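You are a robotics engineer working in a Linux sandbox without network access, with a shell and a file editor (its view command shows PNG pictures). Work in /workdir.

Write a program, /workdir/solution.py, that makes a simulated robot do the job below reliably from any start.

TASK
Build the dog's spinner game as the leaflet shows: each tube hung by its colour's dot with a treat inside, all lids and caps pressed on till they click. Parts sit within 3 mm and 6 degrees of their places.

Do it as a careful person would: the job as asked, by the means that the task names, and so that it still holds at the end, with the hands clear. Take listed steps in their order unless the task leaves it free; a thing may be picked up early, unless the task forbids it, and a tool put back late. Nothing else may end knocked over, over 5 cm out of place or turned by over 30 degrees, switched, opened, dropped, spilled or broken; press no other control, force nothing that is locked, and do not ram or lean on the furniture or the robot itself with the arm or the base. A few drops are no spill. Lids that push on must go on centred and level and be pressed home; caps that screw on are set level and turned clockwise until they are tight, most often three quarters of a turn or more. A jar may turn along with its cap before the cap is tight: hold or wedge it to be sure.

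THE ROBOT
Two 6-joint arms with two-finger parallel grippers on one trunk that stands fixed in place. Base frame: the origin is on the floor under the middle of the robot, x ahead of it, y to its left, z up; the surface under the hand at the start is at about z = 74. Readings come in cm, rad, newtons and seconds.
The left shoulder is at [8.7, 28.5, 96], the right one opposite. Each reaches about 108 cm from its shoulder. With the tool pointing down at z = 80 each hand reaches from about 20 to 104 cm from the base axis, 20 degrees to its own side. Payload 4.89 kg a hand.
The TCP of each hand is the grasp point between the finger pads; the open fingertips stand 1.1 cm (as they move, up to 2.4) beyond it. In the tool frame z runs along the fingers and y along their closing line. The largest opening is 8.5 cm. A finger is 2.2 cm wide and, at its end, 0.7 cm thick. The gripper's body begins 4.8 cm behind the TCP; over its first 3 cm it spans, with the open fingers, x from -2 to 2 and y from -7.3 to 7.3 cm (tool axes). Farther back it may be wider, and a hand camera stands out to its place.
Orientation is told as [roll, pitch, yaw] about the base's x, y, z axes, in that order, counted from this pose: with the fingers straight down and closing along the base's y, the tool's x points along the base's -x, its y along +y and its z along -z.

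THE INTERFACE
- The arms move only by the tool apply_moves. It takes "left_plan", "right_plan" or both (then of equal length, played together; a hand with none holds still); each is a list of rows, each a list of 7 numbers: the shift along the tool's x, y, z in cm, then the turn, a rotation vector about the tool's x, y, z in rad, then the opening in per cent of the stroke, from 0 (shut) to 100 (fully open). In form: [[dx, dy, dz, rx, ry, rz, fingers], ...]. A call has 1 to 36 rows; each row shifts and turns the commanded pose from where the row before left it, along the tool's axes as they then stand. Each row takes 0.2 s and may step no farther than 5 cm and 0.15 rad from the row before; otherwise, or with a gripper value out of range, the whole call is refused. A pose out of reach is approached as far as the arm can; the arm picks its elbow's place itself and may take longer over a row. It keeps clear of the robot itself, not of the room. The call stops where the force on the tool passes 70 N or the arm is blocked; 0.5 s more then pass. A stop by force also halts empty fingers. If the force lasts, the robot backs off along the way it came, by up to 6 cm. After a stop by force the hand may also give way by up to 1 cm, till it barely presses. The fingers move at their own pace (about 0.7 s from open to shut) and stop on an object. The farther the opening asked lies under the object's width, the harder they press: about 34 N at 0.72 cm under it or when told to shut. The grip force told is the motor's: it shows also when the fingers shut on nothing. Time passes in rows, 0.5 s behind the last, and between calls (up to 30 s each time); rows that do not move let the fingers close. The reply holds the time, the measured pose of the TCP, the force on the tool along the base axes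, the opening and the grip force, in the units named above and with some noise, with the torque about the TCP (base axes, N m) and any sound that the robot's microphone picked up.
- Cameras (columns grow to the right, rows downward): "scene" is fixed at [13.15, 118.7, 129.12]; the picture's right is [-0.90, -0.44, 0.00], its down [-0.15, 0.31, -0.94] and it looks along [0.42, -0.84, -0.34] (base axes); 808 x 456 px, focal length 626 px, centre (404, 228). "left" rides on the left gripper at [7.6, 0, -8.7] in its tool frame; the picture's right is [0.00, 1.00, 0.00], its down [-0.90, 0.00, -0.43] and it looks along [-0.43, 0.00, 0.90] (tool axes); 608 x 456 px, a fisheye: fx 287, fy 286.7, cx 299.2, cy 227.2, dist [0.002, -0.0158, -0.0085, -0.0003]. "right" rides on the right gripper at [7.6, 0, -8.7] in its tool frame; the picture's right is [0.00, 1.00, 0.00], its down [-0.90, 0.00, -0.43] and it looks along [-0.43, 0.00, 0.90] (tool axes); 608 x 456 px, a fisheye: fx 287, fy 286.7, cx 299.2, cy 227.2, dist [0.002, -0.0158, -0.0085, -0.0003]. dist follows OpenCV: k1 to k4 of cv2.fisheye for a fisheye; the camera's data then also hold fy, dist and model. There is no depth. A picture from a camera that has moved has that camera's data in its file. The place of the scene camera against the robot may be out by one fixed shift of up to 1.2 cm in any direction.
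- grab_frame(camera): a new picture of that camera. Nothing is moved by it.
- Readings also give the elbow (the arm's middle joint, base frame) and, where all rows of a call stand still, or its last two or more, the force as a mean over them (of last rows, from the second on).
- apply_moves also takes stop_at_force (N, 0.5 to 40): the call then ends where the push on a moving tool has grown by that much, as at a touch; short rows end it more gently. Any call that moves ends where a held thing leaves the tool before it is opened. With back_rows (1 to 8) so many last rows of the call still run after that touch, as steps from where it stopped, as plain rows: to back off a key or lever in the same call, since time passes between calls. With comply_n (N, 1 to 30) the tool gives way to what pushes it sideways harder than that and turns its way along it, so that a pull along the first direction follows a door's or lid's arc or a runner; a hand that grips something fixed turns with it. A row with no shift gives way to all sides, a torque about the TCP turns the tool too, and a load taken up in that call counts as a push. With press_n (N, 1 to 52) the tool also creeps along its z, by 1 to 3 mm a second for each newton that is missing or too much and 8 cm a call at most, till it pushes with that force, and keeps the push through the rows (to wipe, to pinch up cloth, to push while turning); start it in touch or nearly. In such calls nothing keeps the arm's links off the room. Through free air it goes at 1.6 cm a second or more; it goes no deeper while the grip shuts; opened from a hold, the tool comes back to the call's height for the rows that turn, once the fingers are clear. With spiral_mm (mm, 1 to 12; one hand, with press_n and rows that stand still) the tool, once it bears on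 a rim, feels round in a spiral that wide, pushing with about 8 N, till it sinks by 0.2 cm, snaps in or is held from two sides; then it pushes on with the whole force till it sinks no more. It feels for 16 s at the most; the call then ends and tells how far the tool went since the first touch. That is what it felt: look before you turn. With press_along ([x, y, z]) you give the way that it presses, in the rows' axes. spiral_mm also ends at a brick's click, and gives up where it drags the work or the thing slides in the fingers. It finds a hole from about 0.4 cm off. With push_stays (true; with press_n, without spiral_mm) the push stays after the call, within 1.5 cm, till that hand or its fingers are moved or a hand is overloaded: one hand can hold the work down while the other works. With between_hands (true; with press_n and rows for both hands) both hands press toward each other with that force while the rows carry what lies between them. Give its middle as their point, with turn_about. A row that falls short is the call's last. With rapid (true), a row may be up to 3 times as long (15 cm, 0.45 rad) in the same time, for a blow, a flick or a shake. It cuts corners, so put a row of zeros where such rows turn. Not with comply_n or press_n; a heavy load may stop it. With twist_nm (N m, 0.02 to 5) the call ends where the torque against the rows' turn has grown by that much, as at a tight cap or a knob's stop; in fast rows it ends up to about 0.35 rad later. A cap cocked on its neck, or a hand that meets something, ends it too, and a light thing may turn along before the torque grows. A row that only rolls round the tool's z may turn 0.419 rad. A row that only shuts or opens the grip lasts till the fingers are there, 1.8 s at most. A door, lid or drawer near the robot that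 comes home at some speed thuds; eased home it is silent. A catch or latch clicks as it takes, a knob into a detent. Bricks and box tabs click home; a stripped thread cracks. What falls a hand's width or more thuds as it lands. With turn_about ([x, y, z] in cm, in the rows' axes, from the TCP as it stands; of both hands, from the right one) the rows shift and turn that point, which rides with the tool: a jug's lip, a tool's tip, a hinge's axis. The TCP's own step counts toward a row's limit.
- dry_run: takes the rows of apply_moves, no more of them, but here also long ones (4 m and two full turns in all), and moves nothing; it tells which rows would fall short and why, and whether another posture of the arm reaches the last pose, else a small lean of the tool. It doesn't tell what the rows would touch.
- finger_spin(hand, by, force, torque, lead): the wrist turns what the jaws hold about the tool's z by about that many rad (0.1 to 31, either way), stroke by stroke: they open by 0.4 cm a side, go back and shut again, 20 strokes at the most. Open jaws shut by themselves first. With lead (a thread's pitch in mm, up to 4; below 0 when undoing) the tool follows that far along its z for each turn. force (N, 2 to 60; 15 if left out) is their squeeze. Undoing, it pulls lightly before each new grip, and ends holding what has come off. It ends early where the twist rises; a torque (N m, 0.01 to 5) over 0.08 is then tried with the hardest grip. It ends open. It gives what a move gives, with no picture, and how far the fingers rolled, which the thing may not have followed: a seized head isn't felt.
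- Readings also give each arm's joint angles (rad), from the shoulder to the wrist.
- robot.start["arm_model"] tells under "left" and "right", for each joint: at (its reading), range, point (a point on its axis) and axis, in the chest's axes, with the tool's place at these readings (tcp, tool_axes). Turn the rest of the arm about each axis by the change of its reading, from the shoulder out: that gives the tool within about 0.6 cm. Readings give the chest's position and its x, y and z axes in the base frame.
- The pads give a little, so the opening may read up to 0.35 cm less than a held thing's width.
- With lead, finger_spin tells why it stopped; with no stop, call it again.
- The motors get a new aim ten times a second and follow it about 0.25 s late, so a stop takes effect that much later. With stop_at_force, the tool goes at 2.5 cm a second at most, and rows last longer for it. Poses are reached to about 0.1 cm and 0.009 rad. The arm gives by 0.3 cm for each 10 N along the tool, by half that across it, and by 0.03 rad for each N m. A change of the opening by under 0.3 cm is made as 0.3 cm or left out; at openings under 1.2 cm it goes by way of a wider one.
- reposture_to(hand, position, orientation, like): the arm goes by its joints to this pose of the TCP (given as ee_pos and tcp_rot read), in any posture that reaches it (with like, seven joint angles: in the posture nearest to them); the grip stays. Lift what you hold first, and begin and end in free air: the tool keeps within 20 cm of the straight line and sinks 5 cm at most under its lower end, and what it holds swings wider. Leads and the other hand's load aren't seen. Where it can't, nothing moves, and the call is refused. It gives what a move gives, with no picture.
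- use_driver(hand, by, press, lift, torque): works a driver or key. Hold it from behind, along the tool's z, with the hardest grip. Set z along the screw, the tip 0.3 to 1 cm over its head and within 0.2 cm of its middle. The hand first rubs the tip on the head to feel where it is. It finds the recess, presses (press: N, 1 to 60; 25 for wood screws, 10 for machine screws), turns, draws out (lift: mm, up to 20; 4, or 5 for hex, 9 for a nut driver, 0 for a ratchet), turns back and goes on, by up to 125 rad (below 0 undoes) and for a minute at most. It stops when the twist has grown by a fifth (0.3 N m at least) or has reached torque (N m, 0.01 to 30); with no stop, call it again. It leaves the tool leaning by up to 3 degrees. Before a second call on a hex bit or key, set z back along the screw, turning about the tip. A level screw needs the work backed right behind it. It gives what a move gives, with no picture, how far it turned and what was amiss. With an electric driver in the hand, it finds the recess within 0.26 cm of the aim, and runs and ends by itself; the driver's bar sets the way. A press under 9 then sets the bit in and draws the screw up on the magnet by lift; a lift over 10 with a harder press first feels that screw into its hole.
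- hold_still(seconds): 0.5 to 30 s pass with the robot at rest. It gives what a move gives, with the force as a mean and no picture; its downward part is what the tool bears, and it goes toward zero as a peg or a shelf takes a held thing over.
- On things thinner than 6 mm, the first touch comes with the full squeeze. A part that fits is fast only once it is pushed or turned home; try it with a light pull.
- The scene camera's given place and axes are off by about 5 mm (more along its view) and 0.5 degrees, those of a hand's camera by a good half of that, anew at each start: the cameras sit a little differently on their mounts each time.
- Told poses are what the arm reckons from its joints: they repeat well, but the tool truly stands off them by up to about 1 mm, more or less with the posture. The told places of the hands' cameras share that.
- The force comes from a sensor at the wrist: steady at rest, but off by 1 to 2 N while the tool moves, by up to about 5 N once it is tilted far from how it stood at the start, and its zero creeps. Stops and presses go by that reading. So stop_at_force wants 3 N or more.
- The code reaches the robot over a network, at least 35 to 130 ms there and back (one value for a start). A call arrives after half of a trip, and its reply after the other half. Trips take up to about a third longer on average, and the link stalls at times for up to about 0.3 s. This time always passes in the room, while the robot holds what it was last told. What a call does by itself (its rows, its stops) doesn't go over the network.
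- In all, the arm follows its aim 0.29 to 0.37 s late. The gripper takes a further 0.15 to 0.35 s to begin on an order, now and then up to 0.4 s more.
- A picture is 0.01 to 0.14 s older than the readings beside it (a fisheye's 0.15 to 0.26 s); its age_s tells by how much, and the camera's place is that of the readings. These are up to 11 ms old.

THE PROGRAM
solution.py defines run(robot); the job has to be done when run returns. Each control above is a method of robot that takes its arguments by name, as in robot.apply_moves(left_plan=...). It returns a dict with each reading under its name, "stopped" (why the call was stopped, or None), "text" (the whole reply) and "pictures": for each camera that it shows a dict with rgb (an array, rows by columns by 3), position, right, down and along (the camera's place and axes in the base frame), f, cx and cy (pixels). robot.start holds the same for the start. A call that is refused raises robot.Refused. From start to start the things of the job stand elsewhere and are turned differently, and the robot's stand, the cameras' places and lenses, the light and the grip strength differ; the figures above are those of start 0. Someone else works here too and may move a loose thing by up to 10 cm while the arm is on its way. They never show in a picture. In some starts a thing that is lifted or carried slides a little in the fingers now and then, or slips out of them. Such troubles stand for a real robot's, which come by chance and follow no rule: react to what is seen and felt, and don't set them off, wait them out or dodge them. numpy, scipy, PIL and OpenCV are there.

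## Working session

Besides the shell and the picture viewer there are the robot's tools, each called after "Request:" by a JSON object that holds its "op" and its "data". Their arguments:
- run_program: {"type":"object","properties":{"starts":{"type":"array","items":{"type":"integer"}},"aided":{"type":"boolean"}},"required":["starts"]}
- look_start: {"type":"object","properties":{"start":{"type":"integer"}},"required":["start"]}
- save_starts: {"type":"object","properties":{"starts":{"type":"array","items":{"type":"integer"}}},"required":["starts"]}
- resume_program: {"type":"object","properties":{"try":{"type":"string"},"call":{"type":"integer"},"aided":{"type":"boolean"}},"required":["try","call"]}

Start 0 reads:
t: 0.0
left_ee_pos: [67.34, 40.66, 100.25]
left_tcp_rot: [0.0, 0.0, 0.0]
left_ft_force: [0.0, 0.0, 0.0]
left_moment: [0.0, 0.0, 0.0]
left_opening: 8.53
left_grip_force: 0.0
left_joint angles: [-0.197, 0.302, 0.0, 1.585, 1.885, 1.571, -0.197]
left_elbow: [18.51, 43.81, 136.6]
right_ee_pos: [58.66, -9.39, 99.76]
right_tcp_rot: [0.0, 0.0, 0.0]
right_ft_force: [0.0, 0.0, 0.0]
right_moment: [0.0, 0.0, 0.0]
right_opening: 8.53
right_grip_force: 0.1
right_joint angles: [0.337, 0.318, 0.0, 1.574, 1.892, 1.571, 0.337]
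right_elbow: [18.3, -36.89, 136.39]
chest position: [-0.0, -0.01, 95.99]
chest axes: [[1.0, 0.0, 0.0], [0.0, 1.0, 0.0], [0.0, 0.0, 1.0]]
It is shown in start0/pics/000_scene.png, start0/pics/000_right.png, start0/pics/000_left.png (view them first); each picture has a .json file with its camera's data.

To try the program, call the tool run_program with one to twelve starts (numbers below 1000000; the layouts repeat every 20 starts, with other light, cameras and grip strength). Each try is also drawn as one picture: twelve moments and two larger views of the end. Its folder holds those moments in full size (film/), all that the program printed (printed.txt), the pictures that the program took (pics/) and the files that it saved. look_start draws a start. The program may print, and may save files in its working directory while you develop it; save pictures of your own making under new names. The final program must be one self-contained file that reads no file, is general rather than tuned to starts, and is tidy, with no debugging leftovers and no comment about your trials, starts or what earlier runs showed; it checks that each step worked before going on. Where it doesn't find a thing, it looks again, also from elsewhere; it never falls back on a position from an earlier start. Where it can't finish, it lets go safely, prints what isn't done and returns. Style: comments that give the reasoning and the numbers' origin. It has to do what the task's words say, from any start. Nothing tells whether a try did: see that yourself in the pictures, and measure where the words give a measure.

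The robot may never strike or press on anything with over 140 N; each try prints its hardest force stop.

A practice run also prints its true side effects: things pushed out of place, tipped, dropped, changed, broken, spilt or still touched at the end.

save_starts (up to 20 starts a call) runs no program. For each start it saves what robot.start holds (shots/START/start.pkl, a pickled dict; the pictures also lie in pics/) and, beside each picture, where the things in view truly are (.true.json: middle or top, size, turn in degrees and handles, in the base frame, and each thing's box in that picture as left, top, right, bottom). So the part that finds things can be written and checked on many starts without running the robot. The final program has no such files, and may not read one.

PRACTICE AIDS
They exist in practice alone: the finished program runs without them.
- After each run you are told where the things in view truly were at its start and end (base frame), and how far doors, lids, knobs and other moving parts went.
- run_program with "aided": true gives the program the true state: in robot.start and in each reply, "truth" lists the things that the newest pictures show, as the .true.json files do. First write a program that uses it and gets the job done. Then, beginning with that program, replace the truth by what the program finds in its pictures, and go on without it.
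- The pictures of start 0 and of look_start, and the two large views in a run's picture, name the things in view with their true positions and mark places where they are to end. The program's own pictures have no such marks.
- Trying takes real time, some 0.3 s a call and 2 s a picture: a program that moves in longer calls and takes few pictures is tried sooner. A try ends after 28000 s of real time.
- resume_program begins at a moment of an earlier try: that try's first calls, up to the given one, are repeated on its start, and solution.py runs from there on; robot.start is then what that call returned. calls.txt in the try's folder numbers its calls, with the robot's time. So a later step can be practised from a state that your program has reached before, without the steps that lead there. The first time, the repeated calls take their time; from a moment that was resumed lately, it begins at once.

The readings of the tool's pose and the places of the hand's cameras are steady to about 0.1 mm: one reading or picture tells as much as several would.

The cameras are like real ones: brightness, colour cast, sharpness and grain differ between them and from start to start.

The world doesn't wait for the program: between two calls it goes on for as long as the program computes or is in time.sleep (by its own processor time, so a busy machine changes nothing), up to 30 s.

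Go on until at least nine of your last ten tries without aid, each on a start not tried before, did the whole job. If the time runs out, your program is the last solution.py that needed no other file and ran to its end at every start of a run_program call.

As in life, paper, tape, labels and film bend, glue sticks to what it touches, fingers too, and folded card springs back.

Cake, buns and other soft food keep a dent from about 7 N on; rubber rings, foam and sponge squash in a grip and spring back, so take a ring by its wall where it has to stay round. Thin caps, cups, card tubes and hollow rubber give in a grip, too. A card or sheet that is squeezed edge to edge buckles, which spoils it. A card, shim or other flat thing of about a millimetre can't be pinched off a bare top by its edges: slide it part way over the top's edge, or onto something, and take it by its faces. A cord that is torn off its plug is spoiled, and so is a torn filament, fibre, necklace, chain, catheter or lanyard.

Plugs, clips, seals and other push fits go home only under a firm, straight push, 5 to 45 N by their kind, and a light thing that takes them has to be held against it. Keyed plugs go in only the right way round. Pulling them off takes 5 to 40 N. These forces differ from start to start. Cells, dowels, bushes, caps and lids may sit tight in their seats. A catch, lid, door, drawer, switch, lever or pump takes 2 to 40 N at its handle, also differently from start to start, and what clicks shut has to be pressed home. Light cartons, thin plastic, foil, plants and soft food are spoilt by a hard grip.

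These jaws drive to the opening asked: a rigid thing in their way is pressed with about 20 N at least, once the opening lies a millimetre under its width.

```bash
cd /workdir; ls -laR . | head -50; for f in start0/pics/*.json; do echo $f; cat $f; echo; done; nproc; free -g; python3 -c "import cv2, scipy, numpy; print(cv2.__version__, scipy.__version__, numpy.__version__)"
```

```text
.:
total 16
drwxr-xr-x  4 agent agent 4096 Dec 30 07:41 .
drwxr-xr-x 22 root  root  4096 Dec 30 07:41 ..
drwxr-xr-x  2 agent agent 4096 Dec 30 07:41 pics
drwxr-xr-x  3 agent agent 4096 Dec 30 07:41 start0

./pics:
total 8
drwxr-xr-x 2 agent agent 4096 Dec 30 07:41 .
drwxr-xr-x 4 agent agent 4096 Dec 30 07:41 ..

./start0:
total 12
drwxr-xr-x 3 agent agent 4096 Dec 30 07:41 .
drwxr-xr-x 4 agent agent 4096 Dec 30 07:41 ..
drwxr-xr-x 2 agent agent 4096 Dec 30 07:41 pics

./start0/pics:
total 1408
drwxr-xr-x 2 agent agent   4096 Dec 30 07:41 .
drwxr-xr-x 3 agent agent   4096 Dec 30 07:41 ..
-rw-r--r-- 1 agent agent    271 Jan  1  1970 000_left.json
-rw-r--r-- 1 agent agent 417178 Jan  1  1970 000_left.png
-rw-r--r-- 1 agent agent    268 Jan  1  1970 000_right.json
-rw-r--r-- 1 agent agent 379281 Jan  1  1970 000_right.png
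-rw-r--r-- 1 agent agent    195 Jan  1  1970 000_scene.json
-rw-r--r-- 1 agent agent 621981 Jan  1  1970 000_scene.png
start0/pics/000_left.json
{"position": [59.77, 40.74, 108.99], "right": [0.0002, 1.0, -0.0009], "down": [0.9028, 0.0002, 0.4301], "along": [0.4301, -0.0009, -0.9028], "f": 287.0, "cx": 299.2, "cy": 227.2, "fy": 286.7, "dist": [0.002, -0.0158, -0.0085, -0.0003], "model": "fisheye", "age_s": 0.224}
start0/pics/000_right.json
{"position": [51.05, -9.37, 108.49], "right": [0.0004, 1.0, -0.0009], "down": [0.9027, -0.0, 0.4302], "along": [0.4302, -0.001, -0.9027], "f": 287.0, "cx": 299.2, "cy": 227.2, "fy": 286.7, "dist": [0.002, -0.0158, -0.0085, -0.0003], "model": "fisheye", "age_s": 0.232}
start0/pics/000_scene.json
{"position": [13.15, 118.7, 129.12], "right": [-0.8957, -0.4447, 0.0], "down": [-0.1516, 0.3053, -0.9401], "along": [0.418, -0.842, -0.3409], "f": 626.4, "cx": 404.0, "cy": 228.0, "age_s": 0.025}
2
               total        used        free      shared  buff/cache   available
Mem:               3           0           3           0           0           3
Swap:              0           0           0
4.12.0 1.16.1 2.3.5
```

View /workdir/start0/pics/000_scene.png

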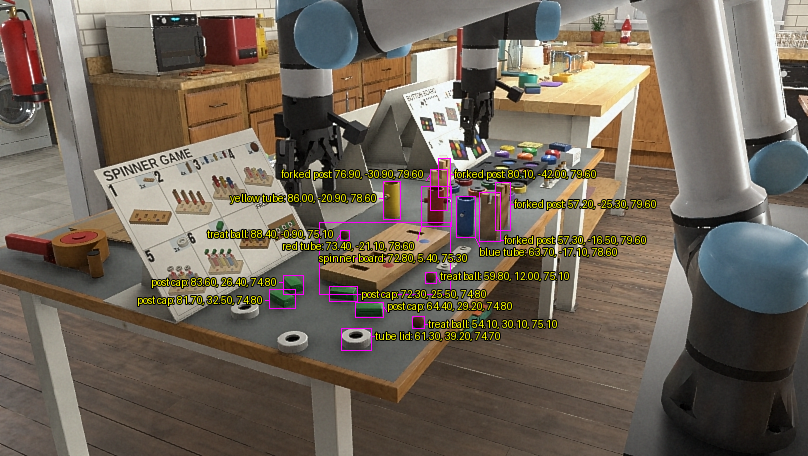

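View /workdir/start0/pics/000_right.png

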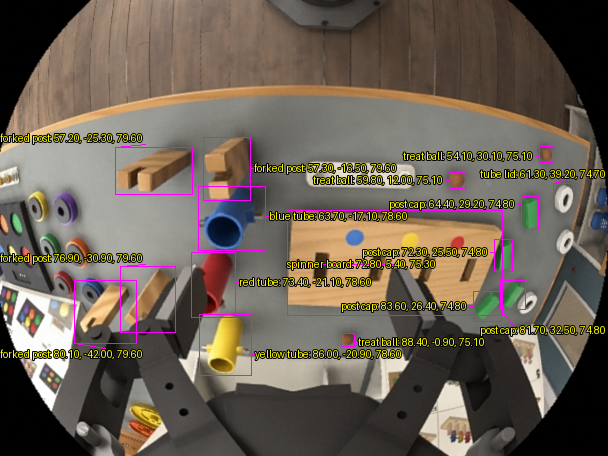

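View /workdir/start0/pics/000_left.png

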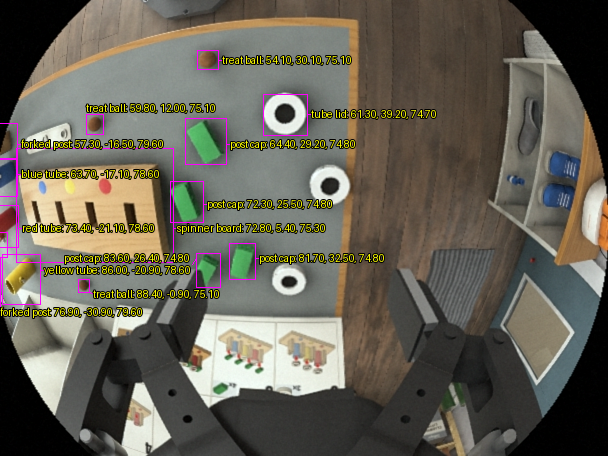

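Request:
{"op": "save_starts", "data": {"starts": [0,1,2,3,4,5,6,7,8,9,10,11,12,13,14,15,16,17,18,19]}}

```text
shots/0: start.pkl, pics/000_scene.true.json, pics/000_right.true.json, pics/000_left.true.json
shots/1: start.pkl, pics/000_scene.true.json, pics/000_right.true.json, pics/000_left.true.json
shots/2: start.pkl, pics/000_scene.true.json, pics/000_right.true.json, pics/000_left.true.json
shots/3: start.pkl, pics/000_scene.true.json, pics/000_right.true.json, pics/000_left.true.json
shots/4: start.pkl, pics/000_scene.true.json, pics/000_right.true.json, pics/000_left.true.json
shots/5: start.pkl, pics/000_scene.true.json, pics/000_right.true.json, pics/000_left.true.json
shots/6: start.pkl, pics/000_scene.true.json, pics/000_right.true.json, pics/000_left.true.json
shots/7: start.pkl, pics/000_scene.true.json, pics/000_right.true.json, pics/000_left.true.json
shots/8: start.pkl, pics/000_scene.true.json, pics/000_right.true.json, pics/000_left.true.json
shots/9: start.pkl, pics/000_scene.true.json, pics/000_right.true.json, pics/000_left.true.json
shots/10: start.pkl, pics/000_scene.true.json, pics/000_right.true.json, pics/000_left.true.json
shots/11: start.pkl, pics/000_scene.true.json, pics/000_right.true.json, pics/000_left.true.json
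shots/12: start.pkl, pics/000_scene.true.json, pics/000_right.true.json, pics/000_left.true.json
shots/13: start.pkl, pics/000_scene.true.json, pics/000_right.true.json, pics/000_left.true.json
shots/14: start.pkl, pics/000_scene.true.json, pics/000_right.true.json, pics/000_left.true.json
shots/15: start.pkl, pics/000_scene.true.json, pics/000_right.true.json, pics/000_left.true.json
shots/16: start.pkl, pics/000_scene.true.json, pics/000_right.true.json, pics/000_left.true.json
shots/17: start.pkl, pics/000_scene.true.json, pics/000_right.true.json, pics/000_left.true.json
shots/18: start.pkl, pics/000_scene.true.json, pics/000_right.true.json, pics/000_left.true.json
shots/19: start.pkl, pics/000_scene.true.json, pics/000_right.true.json, pics/000_left.true.json
```

```bash
cd /workdir; ls shots/0 shots/0/pics; for c in scene right left; do python3 -c "
import json
d=json.load(open('shots/0/pics/000_$c.true.json'))
print(type(d))
for x in (d if isinstance(d,list) else d.items()): print(x)
"; done; python3 -c "
import pickle
d=pickle.load(open('shots/0/start.pkl','rb'))
for k,v in d.items():
    if k!='pictures': print(k,':',v)
for k,v in d['pictures'].items(): print(k,{a:(b if a!='rgb' else b.shape) for a,b in v.items()})
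"
```

```text
shots/0:
pics
start.pkl

shots/0/pics:
000_left.json
000_left.png
000_left.true.json
000_right.json
000_right.png
000_right.true.json
000_scene.json
000_scene.png
000_scene.true.json
<class 'dict'>
('time_s', 0.0)
('things', [{'name': 'spinner board', 'centre': [72.8, 5.4, 75.3], 'size': [32.0, 14.0, 2.6], 'yaw': -94.0, 'tilt': 0, 'foot_top_z': [74.0, 76.6], 'box': [319, 222, 450, 294]}, {'name': 'forked post', 'centre': [57.3, -16.5, 79.6], 'size': [1.8, 4.2, 11.2], 'yaw': -88.0, 'tilt': 0, 'foot_top_z': [74.0, 85.2], 'box': [479, 192, 500, 241]}, {'name': 'forked post', 'centre': [80.1, -42.0, 79.6], 'size': [1.8, 4.2, 11.2], 'yaw': -4.0, 'tilt': 0, 'foot_top_z': [74.0, 85.2], 'box': [438, 158, 450, 197]}, {'name': 'forked post', 'centre': [76.9, -30.9, 79.6], 'size': [1.8, 4.2, 11.2], 'yaw': 133.0, 'tilt': 0, 'foot_top_z': [74.0, 85.2], 'box': [430, 169, 447, 210]}, {'name': 'forked post', 'centre': [57.2, -25.3, 79.6], 'size': [1.8, 4.2, 11.2], 'yaw': -9.0, 'tilt': 0, 'foot_top_z': [74.0, 85.2], 'box': [495, 182, 510, 230]}, {'name': 'red tube', 'centre': [73.4, -21.1, 78.6], 'size': [7.6, 4.2, 9.2], 'yaw': 23.0, 'tilt': 0, 'foot_top_z': [74.0, 83.2], 'box': [421, 186, 451, 226]}, {'name': 'treat ball', 'centre': [88.4, -0.9, 75.1], 'size': [2.2, 2.2, 2.2], 'yaw': 159.0, 'tilt': 0, 'foot_top_z': [74.0, 76.2], 'box': [340, 230, 349, 240]}, {'name': 'yellow tube', 'centre': [86.0, -20.9, 78.6], 'size': [7.6, 4.2, 9.2], 'yaw': 90.0, 'tilt': 0, 'foot_top_z': [74.0, 83.2], 'box': [383, 181, 400, 219]}, {'name': 'treat ball', 'centre': [54.1, 30.1, 75.1], 'size': [2.2, 2.2, 2.2], 'yaw': -176.0, 'tilt': 0, 'foot_top_z': [74.0, 76.2], 'box': [412, 316, 424, 328]}, {'name': 'blue tube', 'centre': [63.7, -17.1, 78.6], 'size': [7.6, 4.2, 9.2], 'yaw': 97.0, 'tilt':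 0, 'foot_top_z': [74.0, 83.2], 'box': [456, 196, 475, 237]}, {'name': 'treat ball', 'centre': [59.8, 12.0, 75.1], 'size': [2.2, 2.2, 2.2], 'yaw': -76.0, 'tilt': 0, 'foot_top_z': [74.0, 76.2], 'box': [425, 272, 436, 283]}, {'name': 'post cap', 'centre': [81.7, 32.5, 74.8], 'size': [2.5, 4.9, 1.7], 'yaw': 71.0, 'tilt': 0, 'foot_top_z': [74.0, 75.7], 'box': [269, 289, 295, 308]}, {'name': 'post cap', 'centre': [83.6, 26.4, 74.8], 'size': [2.5, 4.9, 1.7], 'yaw': -123.0, 'tilt': 0, 'foot_top_z': [74.0, 75.7], 'box': [283, 275, 303, 294]}, {'name': 'post cap', 'centre': [72.3, 25.5, 74.8], 'size': [2.5, 4.9, 1.7], 'yaw': -76.0, 'tilt': 0, 'foot_top_z': [74.0, 75.7], 'box': [329, 286, 357, 301]}, {'name': 'post cap', 'centre': [64.4, 29.2, 74.8], 'size': [2.5, 4.9, 1.7], 'yaw': -64.0, 'tilt': 0, 'foot_top_z': [74.0, 75.7], 'box': [355, 302, 383, 317]}, {'name': 'tube lid', 'centre': [61.3, 39.2, 74.7], 'size': [4.9, 4.9, 1.4], 'yaw': -6.0, 'tilt': 0, 'foot_top_z': [74.0, 75.4], 'box': [341, 328, 371, 350]}])
<class 'dict'>
('time_s', 0.0)
('things', [{'name': 'spinner board', 'centre': [72.8, 5.4, 75.3], 'size': [32.0, 14.0, 2.6], 'yaw': -94.0, 'tilt': 0, 'foot_top_z': [74.0, 76.6], 'box': [287, 210, 502, 315]}, {'name': 'forked post', 'centre': [57.3, -16.5, 79.6], 'size': [1.8, 4.2, 11.2], 'yaw': -88.0, 'tilt': 0, 'foot_top_z': [74.0, 85.2], 'box': [203, 137, 250, 200]}, {'name': 'forked post', 'centre': [80.1, -42.0, 79.6], 'size': [1.8, 4.2, 11.2], 'yaw': -4.0, 'tilt': 0, 'foot_top_z': [74.0, 85.2], 'box': [74, 280, 136, 343]}, {'name': 'forked post', 'centre': [76.9, -30.9, 79.6], 'size': [1.8, 4.2, 11.2], 'yaw': 133.0, 'tilt': 0, 'foot_top_z': [74.0, 85.2], 'box': [120, 266, 175, 332]}, {'name': 'forked post', 'centre': [57.2, -25.3, 79.6], 'size': [1.8, 4.2, 11.2], 'yaw':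 -9.0, 'tilt': 0, 'foot_top_z': [74.0, 85.2], 'box': [115, 147, 192, 194]}, {'name': 'red tube', 'centre': [73.4, -21.1, 78.6], 'size': [7.6, 4.2, 9.2], 'yaw': 23.0, 'tilt': 0, 'foot_top_z': [74.0, 83.2], 'box': [191, 252, 235, 317]}, {'name': 'treat ball', 'centre': [88.4, -0.9, 75.1], 'size': [2.2, 2.2, 2.2], 'yaw': 159.0, 'tilt': 0, 'foot_top_z': [74.0, 76.2], 'box': [341, 333, 354, 346]}, {'name': 'yellow tube', 'centre': [86.0, -20.9, 78.6], 'size': [7.6, 4.2, 9.2], 'yaw': 90.0, 'tilt': 0, 'foot_top_z': [74.0, 83.2], 'box': [199, 314, 251, 375]}, {'name': 'treat ball', 'centre': [54.1, 30.1, 75.1], 'size': [2.2, 2.2, 2.2], 'yaw': -176.0, 'tilt': 0, 'foot_top_z': [74.0, 76.2], 'box': [539, 146, 553, 162]}, {'name': 'blue tube', 'centre': [63.7, -17.1, 78.6], 'size': [7.6, 4.2, 9.2], 'yaw': 97.0, 'tilt': 0, 'foot_top_z': [74.0, 83.2], 'box': [198, 186, 265, 250]}, {'name': 'treat ball', 'centre': [59.8, 12.0, 75.1], 'size': [2.2, 2.2, 2.2], 'yaw': -76.0, 'tilt': 0, 'foot_top_z': [74.0, 76.2], 'box': [449, 172, 465, 188]}, {'name': 'post cap', 'centre': [81.7, 32.5, 74.8], 'size': [2.5, 4.9, 1.7], 'yaw': 71.0, 'tilt': 0, 'foot_top_z': [74.0, 75.7], 'box': [500, 280, 525, 309]}, {'name': 'post cap', 'centre': [83.6, 26.4, 74.8], 'size': [2.5, 4.9, 1.7], 'yaw': -123.0, 'tilt': 0, 'foot_top_z': [74.0, 75.7], 'box': [473, 291, 501, 321]}, {'name': 'post cap', 'centre': [72.3, 25.5, 74.8], 'size': [2.5, 4.9, 1.7], 'yaw': -76.0, 'tilt': 0, 'foot_top_z': [74.0, 75.7], 'box': [494, 239, 512, 271]}, {'name': 'post cap', 'centre': [64.4, 29.2, 74.8], 'size': [2.5, 4.9, 1.7], 'yaw': -64.0, 'tilt': 0, 'foot_top_z': [74.0, 75.7], 'box': [521, 196, 538, 229]}, {'name': 'tube lid', 'centre': [61.3, 39.2, 74.7], 'size': [4.9, 4.9, 1.4], 'yaw': -6.0, 'tilt': 0, 'foot_top_z': [74.0, 75.4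], 'box': [553, 183, 573, 213]}])
<class 'dict'>
('time_s', 0.0)
('things', [{'name': 'spinner board', 'centre': [72.8, 5.4, 75.3], 'size': [32.0, 14.0, 2.6], 'yaw': -94.0, 'tilt': 0, 'foot_top_z': [74.0, 76.6], 'box': [16, 148, 173, 262]}, {'name': 'forked post', 'centre': [57.3, -16.5, 79.6], 'size': [1.8, 4.2, 11.2], 'yaw': -88.0, 'tilt': 0, 'foot_top_z': [74.0, 85.2], 'box': [-7, 123, 17, 159]}, {'name': 'forked post', 'centre': [80.1, -42.0, 79.6], 'size': [1.8, 4.2, 11.2], 'yaw': -4.0, 'tilt': 0, 'foot_top_z': [74.0, 85.2]}, {'name': 'forked post', 'centre': [76.9, -30.9, 79.6], 'size': [1.8, 4.2, 11.2], 'yaw': 133.0, 'tilt': 0, 'foot_top_z': [74.0, 85.2], 'box': [-13, 232, 7, 257]}, {'name': 'forked post', 'centre': [57.2, -25.3, 79.6], 'size': [1.8, 4.2, 11.2], 'yaw': -9.0, 'tilt': 0, 'foot_top_z': [74.0, 85.2]}, {'name': 'red tube', 'centre': [73.4, -21.1, 78.6], 'size': [7.6, 4.2, 9.2], 'yaw': 23.0, 'tilt': 0, 'foot_top_z': [74.0, 83.2], 'box': [-12, 205, 18, 247]}, {'name': 'treat ball', 'centre': [88.4, -0.9, 75.1], 'size': [2.2, 2.2, 2.2], 'yaw': 159.0, 'tilt': 0, 'foot_top_z': [74.0, 76.2], 'box': [78, 279, 89, 292]}, {'name': 'yellow tube', 'centre': [86.0, -20.9, 78.6], 'size': [7.6, 4.2, 9.2], 'yaw': 90.0, 'tilt': 0, 'foot_top_z': [74.0, 83.2], 'box': [2, 254, 40, 304]}, {'name': 'treat ball', 'centre': [54.1, 30.1, 75.1], 'size': [2.2, 2.2, 2.2], 'yaw': -176.0, 'tilt': 0, 'foot_top_z': [74.0, 76.2], 'box': [197, 50, 218, 69]}, {'name': 'blue tube', 'centre': [63.7, -17.1, 78.6], 'size': [7.6, 4.2, 9.2], 'yaw': 97.0, 'tilt': 0, 'foot_top_z': [74.0, 83.2], 'box': [-11, 158, 17, 196]}, {'name': 'treat ball', 'centre': [59.8, 12.0, 75.1], 'size': [2.2, 2.2, 2.2], 'yaw': -76.0, 'tilt': 0, 'foot_top_z': [74.0, 76.2], 'box': [86, 114, 103, 134]}, {'name': 'post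 cap', 'centre': [81.7, 32.5, 74.8], 'size': [2.5, 4.9, 1.7], 'yaw': 71.0, 'tilt': 0, 'foot_top_z': [74.0, 75.7], 'box': [229, 243, 255, 279]}, {'name': 'post cap', 'centre': [83.6, 26.4, 74.8], 'size': [2.5, 4.9, 1.7], 'yaw': -123.0, 'tilt': 0, 'foot_top_z': [74.0, 75.7], 'box': [196, 253, 220, 287]}, {'name': 'post cap', 'centre': [72.3, 25.5, 74.8], 'size': [2.5, 4.9, 1.7], 'yaw': -76.0, 'tilt': 0, 'foot_top_z': [74.0, 75.7], 'box': [170, 181, 203, 222]}, {'name': 'post cap', 'centre': [64.4, 29.2, 74.8], 'size': [2.5, 4.9, 1.7], 'yaw': -64.0, 'tilt': 0, 'foot_top_z': [74.0, 75.7], 'box': [185, 118, 226, 164]}, {'name': 'tube lid', 'centre': [61.3, 39.2, 74.7], 'size': [4.9, 4.9, 1.4], 'yaw': -6.0, 'tilt': 0, 'foot_top_z': [74.0, 75.4], 'box': [263, 94, 307, 135]}])
stopped : None
text : t: 0.0
left_ee_pos: [67.34, 40.66, 100.25]
left_tcp_rot: [0.0, 0.0, 0.0]
left_ft_force: [0.0, 0.0, 0.0]
left_moment: [0.0, 0.0, 0.0]
left_opening: 8.53
left_grip_force: 0.0
left_joint angles: [-0.197, 0.302, 0.0, 1.585, 1.885, 1.571, -0.197]
left_elbow: [18.51, 43.81, 136.6]
right_ee_pos: [58.66, -9.39, 99.76]
right_tcp_rot: [0.0, 0.0, 0.0]
right_ft_force: [0.0, 0.0, 0.0]
right_moment: [0.0, 0.0, 0.0]
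right_opening: 8.53
right_grip_force: 0.1
right_joint angles: [0.337, 0.318, 0.0, 1.574, 1.892, 1.571, 0.337]
right_elbow: [18.3, -36.89, 136.39]
chest position: [-0.0, -0.01, 95.99]
chest axes: [[1.0, 0.0, 0.0], [0.0, 1.0, 0.0], [0.0, 0.0, 1.0]]
t : 0.0
left_ee_pos : [67.34, 40.66, 100.25]
left_tcp_rot : [0.0, 0.0, 0.0]
left_ft_force : [0.0, 0.0, 0.0]
left_moment : [0.0, 0.0, 0.0]
left_opening : 8.53
left_grip_force : 0.0
left_joint angles : [-0.197, 0.302, 0.0, 1.585, 1.885, 1.571, -0.197]
left_elbow : [18.51, 43.81, 136.6]
right_ee_pos : [58.66, -9.39, 99.76]
right_tcp_rot : [0.0, 0.0, 0.0]
right_ft_force : [0.0, 0.0, 0.0]
right_moment : [0.0, 0.0, 0.0]
right_opening : 8.53
right_grip_force : 0.1
right_joint angles : [0.337, 0.318, 0.0, 1.574, 1.892, 1.571, 0.337]
right_elbow : [18.3, -36.89, 136.39]
chest position : [-0.0, -0.01, 95.99]
chest axes : [[1.0, 0.0, 0.0], [0.0, 1.0, 0.0], [0.0, 0.0, 1.0]]
arm_model : {'left': {'at': [-0.19809, 0.30107, 0.0, 1.58406, 1.88478, 1.57115, -0.19792], 'range': [[-2.96706, 2.96706], [-1.65806, 1.95477], [0.0, 0.0], [0.03491, 2.86234], [-1.15192, 4.76475], [-2.96706, 2.96706], [-3.05433, 3.05433]], 'point': [[6.0, 42.0, 0.0], [8.72, 28.47, 0.0], [8.72, 28.47, 0.0], [18.5, 43.79, 40.59], [55.05, 51.13, 28.46], [57.54, 38.68, 28.46], [67.34, 40.65, 18.46]], 'axis': [[0.0, 0.0, -1.0], [-0.1968, 0.9805, 0.0], [0.0, 0.0, 0.0], [-0.1968, 0.9805, 0.0], [0.1968, -0.9805, 0.0], [0.9805, 0.1968, -0.0004], [0.0005, -0.0002, 1.0]], 'slides': [False, False, False, False, False, False, False], 'tcp': [67.34, 40.65, 4.26], 'tool_axes': [[-1.0, -0.0002, 0.0005], [-0.0002, 1.0, 0.0002], [-0.0005, 0.0002, -1.0]]}, 'right': {'at': [0.33667, 0.31835, 0.0, 1.57481, 1.89264, 1.5708, 0.33667], 'range': [[-2.96706, 2.96706], [-1.65806, 1.95477], [0.0, 0.0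], [0.03491, 2.86234], [-1.15192, 4.76475], [-2.96706, 2.96706], [-3.05433, 3.05433]], 'point': [[6.0, -42.0, 0.0], [1.44, -28.97, 0.0], [1.44, -28.97, 0.0], [18.32, -36.95, 40.37], [53.42, -24.66, 27.95], [49.22, -12.67, 27.95], [58.66, -9.37, 17.95]], 'axis': [[0.0, 0.0, 1.0], [-0.3304, 0.9439, 0.0], [0.0, 0.0, 0.0], [-0.3304, 0.9439, 0.0], [0.3304, -0.9439, 0.0], [-0.9439, -0.3304, 0.0003], [-0.0003, -0.0001, -1.0]], 'slides': [False, False, False, False, False, False, False], 'tcp': [58.65, -9.37, 3.74], 'tool_axes': [[-1.0, 0.0, 0.0003], [0.0, 1.0, -0.0001], [-0.0003, -0.0001, -1.0]]}}
scene {'position': array([ 13.15, 118.7 , 129.12]), 'right': array([-0.8957, -0.4447,  0.    ]), 'down': array([-0.1516,  0.3053, -0.9401]), 'along': array([ 0.418 , -0.842 , -0.3409]), 'f': 626.4, 'cx': 404.0, 'cy': 228.0, 'age_s': 0.025, 'rgb': (456, 808, 3)}
right {'position': array([ 51.05,  -9.37, 108.49]), 'right': array([ 4.e-04,  1.e+00, -9.e-04]), 'down': array([ 0.9027, -0.    ,  0.4302]), 'along': array([ 0.4302, -0.001 , -0.9027]), 'f': 287.0, 'cx': 299.2, 'cy': 227.2, 'fy': 286.7, 'dist': array([ 0.002 , -0.0158, -0.0085, -0.0003]), 'model': 'fisheye', 'age_s': 0.232, 'rgb': (456, 608, 3)}
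left {'position': array([ 59.77,  40.74, 108.99]), 'right': array([ 2.e-04,  1.e+00, -9.e-04]), 'down': array([9.028e-01, 2.000e-04, 4.301e-01]), 'along': array([ 4.301e-01, -9.000e-04, -9.028e-01]), 'f': 287.0, 'cx': 299.2, 'cy': 227.2, 'fy': 286.7, 'dist': array([ 0.002 , -0.0158, -0.0085, -0.0003]), 'model': 'fisheye', 'age_s': 0.224, 'rgb': (456, 608, 3)}
```

```bash
cd /workdir; mkdir -p v; cat > tool_mont.py <<'E'
import pickle, numpy as np, cv2, sys
def st(i): return pickle.load(open(f'shots/{i}/start.pkl','rb'))
for g in range(5):
    ims=[st(i)['pictures']['scene']['rgb'] for i in range(4*g,4*g+4)]
    ims=[cv2.resize(im,(808,456)) for im in ims]
    m=np.vstack([np.hstack(ims[:2]),np.hstack(ims[2:])])
    cv2.imwrite(f'v/scene{g}.png',m[:,:,::-1])
im=st(0)['pictures']['scene']['rgb']
cv2.imwrite('v/leaf0.png',cv2.resize(im[115:330,85:310,::-1],None,fx=5,fy=5,interpolation=cv2.INTER_CUBIC))
E
python3 tool_mont.py
python3 - <<'E'
import json,pickle
for i in range(20):
    s=pickle.load(open(f'shots/{i}/start.pkl','rb'))
    T={}
    for c in ['scene','left','right']:
        for t in json.load(open(f'shots/{i}/pics/000_{c}.true.json'))['things']:
            T[(t['name'],tuple(t['centre']))]=t
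    print('==',i,s['left_ee_pos'],s['right_ee_pos'],s['pictures']['scene']['position'])
    by={}
    for (n,c),t in sorted(T.items()):
        by.setdefault((n,tuple(t['size']),tuple(t['foot_top_z'])),[]).append(f"({c[0]:.0f},{c[1]:.0f},{t['yaw']:.0f})")
    for k,v in by.items(): print('  ',k[0],k[1],k[2][0],' '.join(v))
E
```

```text
== 0 [67.34, 40.66, 100.25] [58.66, -9.39, 99.76] [ 13.15 118.7  129.12]
   blue tube (7.6, 4.2, 9.2) 74.0 (64,-17,97)
   forked post (1.8, 4.2, 11.2) 74.0 (57,-25,-9) (57,-16,-88) (77,-31,133) (80,-42,-4)
   post cap (2.5, 4.9, 1.7) 74.0 (64,29,-64) (72,26,-76) (82,32,71) (84,26,-123)
   red tube (7.6, 4.2, 9.2) 74.0 (73,-21,23)
   spinner board (32.0, 14.0, 2.6) 74.0 (73,5,-94)
   treat ball (2.2, 2.2, 2.2) 74.0 (54,30,-176) (60,12,-76) (88,-1,159)
   tube lid (4.9, 4.9, 1.4) 74.0 (61,39,-6)
   yellow tube (7.6, 4.2, 9.2) 74.0 (86,-21,90)
== 1 [52.25, 20.36, 106.23] [57.71, -33.66, 109.12] [ 44.54   5.63 181.94]
   blue tube (7.6, 4.2, 9.2) 74.0 (56,-29,-93)
   forked post (1.8, 4.2, 11.2) 74.0 (52,-38,-134) (68,-50,43) (81,-23,10) (86,-42,-162)
   post cap (2.5, 4.9, 1.7) 74.0 (51,17,-140) (64,16,-83) (72,26,-117) (84,8,-27)
   red tube (7.6, 4.2, 9.2) 74.0 (64,-31,-93)
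   spinner board (32.0, 14.0, 2.6) 74.0 (70,-5,-91)
   treat ball (2.2, 2.2, 2.2) 74.0 (50,-24,-176) (56,-22,-125) (85,-27,-74)
   tube lid (4.9, 4.9, 1.4) 74.0 (52,26,127)
   yellow tube (7.6, 4.2, 9.2) 74.0 (71,-28,-112)
== 2 [67.14, 44.33, 104.09] [54.77, -11.81, 107.0] [ 39.94  25.47 183.09]
   blue tube (7.6, 4.2, 9.2) 74.0 (56,-26,-117)
   forked post (1.8, 4.2, 11.2) 74.0 (46,-28,106) (65,-42,-144) (65,-30,106) (75,-32,24)
   post cap (2.5, 4.9, 1.7) 74.0 (52,26,87) (60,30,-37) (73,31,-24) (75,22,-101)
   red tube (7.6, 4.2, 9.2) 74.0 (65,-22,-115)
   spinner board (32.0, 14.0, 2.6) 74.0 (63,6,-93)
   treat ball (2.2, 2.2, 2.2) 74.0 (45,10,-126) (49,17,137) (52,33,-165)
   tube lid (4.9, 4.9, 1.4) 74.0 (45,38,-97)
   yellow tube (7.6, 4.2, 9.2) 74.0 (77,0,-136)
== 3 [56.3, 35.73, 108.7] [58.85, -18.02, 106.04] [ 44.1   13.18 186.38]
   blue tube (7.6, 4.2, 9.2) 74.0 (57,-13,162)
   forked post (1.8, 4.2, 11.2) 74.0 (60,-21,-175) (62,-30,-73) (71,-30,63) (77,-25,-115)
   post cap (2.5, 4.9, 1.7) 74.0 (58,40,-103) (63,28,87) (75,32,-96) (85,30,47)
   red tube (7.6, 4.2, 9.2) 74.0 (68,-14,-98)
   spinner board (32.0, 14.0, 2.6) 74.0 (80,9,-93)
   treat ball (2.2, 2.2, 2.2) 74.0 (51,10,-65) (63,23,34) (90,-12,31)
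   tube lid (4.9, 4.9, 1.4) 74.0 (60,48,80)
   yellow tube (7.6, 4.2, 9.2) 74.0 (81,-14,-147)
== 4 [54.14, 36.58, 105.03] [55.55, -7.55, 105.06] [ 31.48  -0.98 189.09]
   blue tube (7.6, 4.2, 9.2) 74.0 (46,-15,48)
   forked post (1.8, 4.2, 11.2) 74.0 (42,-39,-109) (50,-32,-53) (57,-34,-141) (68,-25,-53)
   post cap (2.5, 4.9, 1.7) 74.0 (51,33,74) (57,36,19) (64,38,102) (67,32,-87)
   red tube (7.6, 4.2, 9.2) 74.0 (56,-16,8)
   spinner board (32.0, 14.0, 2.6) 74.0 (61,10,-91)
   treat ball (2.2, 2.2, 2.2) 74.0 (39,-3,9) (39,7,66) (49,16,-97)
   tube lid (4.9, 4.9, 1.4) 74.0 (43,38,-176)
   yellow tube (7.6, 4.2, 9.2) 74.0 (70,-13,-121)
== 5 [57.92, 31.03, 108.37] [68.99, -21.84, 101.13] [ 24.76  -2.48 178.12]
   blue tube (7.6, 4.2, 9.2) 74.0 (54,-20,63)
   forked post (1.8, 4.2, 11.2) 74.0 (48,-4,-79) (59,-28,-96) (59,-34,169) (72,-33,-56)
   post cap (2.5, 4.9, 1.7) 74.0 (56,12,-87) (62,26,-101) (80,24,94) (85,17,173)
   red tube (7.6, 4.2, 9.2) 74.0 (70,-25,-74)
   spinner board (32.0, 14.0, 2.6) 74.0 (69,-2,-89)
   treat ball (2.2, 2.2, 2.2) 74.0 (54,24,177) (77,17,142) (79,-2,158)
   tube lid (4.9, 4.9, 1.4) 74.0 (56,32,-82)
   yellow tube (7.6, 4.2, 9.2) 74.0 (80,-26,-141)
== 6 [57.92, 31.67, 104.31] [54.38, -13.4, 108.66] [ 37.93   1.01 187.07]
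   blue tube (7.6, 4.2, 9.2) 74.0 (50,-25,-131)
   forked post (1.8, 4.2, 11.2) 74.0 (54,-41,-165) (62,-38,-2) (82,-45,63) (82,-37,-17)
   post cap (2.5, 4.9, 1.7) 74.0 (60,26,-119) (70,21,-64) (71,28,178) (81,22,154)
   red tube (7.6, 4.2, 9.2) 74.0 (65,-28,-61)
   spinner board (32.0, 14.0, 2.6) 74.0 (70,-0,-90)
   treat ball (2.2, 2.2, 2.2) 74.0 (52,13,-4) (53,23,-156) (59,-10,38)
   tube lid (4.9, 4.9, 1.4) 74.0 (52,34,29)
   yellow tube (7.6, 4.2, 9.2) 74.0 (75,-27,-125)
== 7 [64.08, 47.58, 99.89] [60.04, -18.51, 98.7] [ 36.07  14.89 181.04]
   blue tube (7.6, 4.2, 9.2) 74.0 (52,-19,171)
   forked post (1.8, 4.2, 11.2) 74.0 (56,-13,125) (58,-33,-49) (73,-34,-64) (80,-13,-53)
   post cap (2.5, 4.9, 1.7) 74.0 (55,21,-80) (71,28,-107) (79,32,-69) (82,19,53)
   red tube (7.6, 4.2, 9.2) 74.0 (68,-17,156)
   spinner board (32.0, 14.0, 2.6) 74.0 (69,5,-88)
   treat ball (2.2, 2.2, 2.2) 74.0 (49,-6,106) (54,33,-149) (64,-28,-15)
   tube lid (4.9, 4.9, 1.4) 74.0 (58,44,95)
   yellow tube (7.6, 4.2, 9.2) 74.0 (78,-24,-174)
== 8 [54.99, 10.78, 108.94] [55.17, -39.75, 99.24] [ 37.76  95.54 152.76]
   blue tube (7.6, 4.2, 9.2) 74.0 (51,-31,93)
   forked post (1.8, 4.2, 11.2) 74.0 (55,-48,13) (61,-55,11) (66,-55,-163) (72,-51,-49)
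   post cap (2.5, 4.9, 1.7) 74.0 (63,12,-85) (70,17,-64) (78,14,20) (83,-2,132)
   red tube (7.6, 4.2, 9.2) 74.0 (65,-35,54)
   spinner board (32.0, 14.0, 2.6) 74.0 (70,-10,-90)
   treat ball (2.2, 2.2, 2.2) 74.0 (59,-18,77) (60,1,-92) (81,-31,92)
   tube lid (4.9, 4.9, 1.4) 74.0 (55,20,-94)
   yellow tube (7.6, 4.2, 9.2) 74.0 (82,-45,-27)
== 9 [58.4, 17.78, 103.11] [56.22, -28.42, 101.13] [ -8.83 -71.92 123.42]
   blue tube (7.6, 4.2, 9.2) 74.0 (44,-25,-88)
   forked post (1.8, 4.2, 11.2) 74.0 (48,-38,-169) (55,-47,55) (59,-39,-25) (75,-25,110)
   post cap (2.5, 4.9, 1.7) 74.0 (56,16,6) (62,13,-27) (63,21,-120) (73,6,-165)
   red tube (7.6, 4.2, 9.2) 74.0 (56,-31,123)
   spinner board (32.0, 14.0, 2.6) 74.0 (60,-8,-90)
   treat ball (2.2, 2.2, 2.2) 74.0 (40,4,-121) (40,-10,-108) (46,-32,-81)
   tube lid (4.9, 4.9, 1.4) 74.0 (48,25,-5)
   yellow tube (7.6, 4.2, 9.2) 74.0 (65,-32,2)
== 10 [64.78, 29.77, 108.29] [54.63, -12.75, 100.62] [ 40.88 -29.   182.64]
   blue tube (7.6, 4.2, 9.2) 74.0 (58,-23,73)
   forked post (1.8, 4.2, 11.2) 74.0 (55,-31,61) (69,-32,71) (74,-45,-74) (83,-33,-164)
   post cap (2.5, 4.9, 1.7) 74.0 (57,18,-137) (73,26,-130) (88,28,133) (88,20,42)
   red tube (7.6, 4.2, 9.2) 74.0 (75,-25,174)
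   spinner board (32.0, 14.0, 2.6) 74.0 (74,0,-88)
   treat ball (2.2, 2.2, 2.2) 74.0 (57,10,10) (76,-39,89) (86,-1,43)
   tube lid (4.9, 4.9, 1.4) 74.0 (62,37,141)
   yellow tube (7.6, 4.2, 9.2) 74.0 (88,-25,-97)
== 11 [57.31, 22.96, 101.11] [61.83, -19.77, 104.19] [ 20.93  83.04 109.76]
   blue tube (7.6, 4.2, 9.2) 74.0 (45,-26,57)
   forked post (1.8, 4.2, 11.2) 74.0 (59,-37,-34) (70,-42,-163) (79,9,76) (80,-32,64)
   post cap (2.5, 4.9, 1.7) 74.0 (50,19,-93) (55,27,141) (71,21,-97) (80,24,-110)
   red tube (7.6, 4.2, 9.2) 74.0 (61,-25,77)
   spinner board (32.0, 14.0, 2.6) 74.0 (64,0,-85)
   treat ball (2.2, 2.2, 2.2) 74.0 (45,4,162) (51,6,-5) (52,-23,23)
   tube lid (4.9, 4.9, 1.4) 74.0 (45,28,5)
   yellow tube (7.6, 4.2, 9.2) 74.0 (72,-28,-129)
== 12 [65.14, 36.59, 107.07] [55.06, -10.47, 103.43] [ 48.73 -11.23 184.46]
   blue tube (7.6, 4.2, 9.2) 74.0 (60,-18,60)
   forked post (1.8, 4.2, 11.2) 74.0 (61,-39,-55) (66,-29,179) (69,-18,-99) (75,-34,171)
   post cap (2.5, 4.9, 1.7) 74.0 (64,22,139) (74,32,161) (91,21,166) (92,7,127)
   red tube (7.6, 4.2, 9.2) 74.0 (77,-22,-51)
   spinner board (32.0, 14.0, 2.6) 74.0 (79,7,-87)
   treat ball (2.2, 2.2, 2.2) 74.0 (59,1,60) (68,-12,-78) (79,38,20)
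   tube lid (4.9, 4.9, 1.4) 74.0 (59,37,-100)
   yellow tube (7.6, 4.2, 9.2) 74.0 (92,-16,-170)
== 13 [53.03, 18.06, 108.78] [68.24, -43.15, 104.88] [ 30.97  -7.37 188.52]
   blue tube (7.6, 4.2, 9.2) 74.0 (50,-27,164)
   forked post (1.8, 4.2, 11.2) 74.0 (47,-39,55) (57,-42,170) (66,-51,106) (78,-30,43)
   post cap (2.5, 4.9, 1.7) 74.0 (50,16,-37) (56,18,-92) (66,16,-23) (79,14,-117)
   red tube (7.6, 4.2, 9.2) 74.0 (60,-33,-82)
   spinner board (32.0, 14.0, 2.6) 74.0 (63,-6,-92)
   treat ball (2.2, 2.2, 2.2) 74.0 (42,4,129) (43,-13,85) (67,-38,73)
   tube lid (4.9, 4.9, 1.4) 74.0 (46,30,31)
   yellow tube (7.6, 4.2, 9.2) 74.0 (69,-28,-38)
== 14 [52.45, 19.89, 107.8] [52.21, -20.28, 108.95] [ 43.14 -20.76 182.88]
   blue tube (7.6, 4.2, 9.2) 74.0 (68,-26,-54)
   forked post (1.8, 4.2, 11.2) 74.0 (60,-42,-28) (66,-38,-170) (82,-36,50) (84,-42,-70)
   post cap (2.5, 4.9, 1.7) 74.0 (69,11,-47) (75,26,-111) (79,20,-81) (84,28,-28)
   red tube (7.6, 4.2, 9.2) 74.0 (82,-29,173)
   spinner board (32.0, 14.0, 2.6) 74.0 (85,-0,100)
   treat ball (2.2, 2.2, 2.2) 74.0 (59,-36,-58) (61,-29,-45) (75,-22,-126)
   tube lid (4.9, 4.9, 1.4) 74.0 (70,36,54)
   yellow tube (7.6, 4.2, 9.2) 74.0 (91,-29,80)
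== 15 [50.26, 32.65, 104.01] [52.51, -19.65, 106.73] [ 47.17  29.84 181.9 ]
   blue tube (7.6, 4.2, 9.2) 74.0 (56,-19,-20)
   forked post (1.8, 4.2, 11.2) 74.0 (56,-34,-123) (63,-29,-117) (65,-12,162) (82,-25,82)
   post cap (2.5, 4.9, 1.7) 74.0 (59,27,-129) (61,21,-88) (75,30,-166) (86,31,-164)
   red tube (7.6, 4.2, 9.2) 74.0 (75,-20,-75)
   spinner board (32.0, 14.0, 2.6) 74.0 (77,4,-90)
   treat ball (2.2, 2.2, 2.2) 74.0 (57,11,-121) (64,10,121) (70,-32,-16)
   tube lid (4.9, 4.9, 1.4) 74.0 (62,38,-11)
   yellow tube (7.6, 4.2, 9.2) 74.0 (89,-18,90)
== 16 [67.59, 32.68, 102.22] [67.99, -24.73, 100.98] [ 38.59  15.39 182.01]
   blue tube (7.6, 4.2, 9.2) 74.0 (52,-29,30)
   forked post (1.8, 4.2, 11.2) 74.0 (57,-41,151) (70,-51,109) (76,-45,149) (85,-33,5)
   post cap (2.5, 4.9, 1.7) 74.0 (51,10,53) (59,14,-74) (71,14,-134) (83,12,127)
   red tube (7.6, 4.2, 9.2) 74.0 (63,-34,82)
   spinner board (32.0, 14.0, 2.6) 74.0 (71,-9,-91)
   treat ball (2.2, 2.2, 2.2) 74.0 (48,3,-49) (53,-6,35) (82,-21,-33)
   tube lid (4.9, 4.9, 1.4) 74.0 (55,21,-28)
   yellow tube (7.6, 4.2, 9.2) 74.0 (74,-32,-73)
== 17 [66.18, 38.87, 107.64] [54.31, -13.99, 104.44] [ 47.94 -10.3  184.57]
   blue tube (7.6, 4.2, 9.2) 74.0 (58,-19,90)
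   forked post (1.8, 4.2, 11.2) 74.0 (63,-25,29) (68,-43,171) (73,-38,-174) (81,-32,50)
   post cap (2.5, 4.9, 1.7) 74.0 (58,23,-104) (78,26,129) (86,26,-58) (87,14,142)
   red tube (7.6, 4.2, 9.2) 74.0 (70,-23,-91)
   spinner board (32.0, 14.0, 2.6) 74.0 (74,0,-91)
   treat ball (2.2, 2.2, 2.2) 74.0 (55,-12,117) (59,9,-34) (65,20,-9)
   tube lid (4.9, 4.9, 1.4) 74.0 (67,28,161)
   yellow tube (7.6, 4.2, 9.2) 74.0 (88,-17,-65)
== 18 [58.69, 43.56, 108.25] [55.62, -6.87, 104.35] [ 21.58  16.21 180.4 ]
   blue tube (7.6, 4.2, 9.2) 74.0 (42,-15,-73)
   forked post (1.8, 4.2, 11.2) 74.0 (46,-26,13) (62,-24,-106) (64,-30,78) (68,2,101)
   post cap (2.5, 4.9, 1.7) 74.0 (51,38,134) (58,32,-83) (72,28,-24) (72,36,35)
   red tube (7.6, 4.2, 9.2) 74.0 (63,-17,13)
   spinner board (32.0, 14.0, 2.6) 74.0 (56,8,-88)
   treat ball (2.2, 2.2, 2.2) 74.0 (39,4,127) (40,-6,43) (71,20,-19)
   tube lid (4.9, 4.9, 1.4) 74.0 (42,47,55)
   yellow tube (7.6, 4.2, 9.2) 74.0 (72,-11,81)
== 19 [66.5, 18.7, 103.46] [63.71, -33.64, 103.8] [ 23.27 -41.87 163.72]
   blue tube (7.6, 4.2, 9.2) 74.0 (44,-34,15)
   forked post (1.8, 4.2, 11.2) 74.0 (46,-23,49) (69,-44,2) (78,-30,-127) (78,-24,-81)
   post cap (2.5, 4.9, 1.7) 74.0 (46,8,-109) (56,12,-69) (72,12,-145) (73,22,59)
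   red tube (7.6, 4.2, 9.2) 74.0 (55,-33,2)
   spinner board (32.0, 14.0, 2.6) 74.0 (65,-10,92)
   treat ball (2.2, 2.2, 2.2) 74.0 (42,-11,6) (45,-4,41) (76,-14,9)
   tube lid (4.9, 4.9, 1.4) 74.0 (50,29,-138)
   yellow tube (7.6, 4.2, 9.2) 74.0 (69,-36,-52)
```

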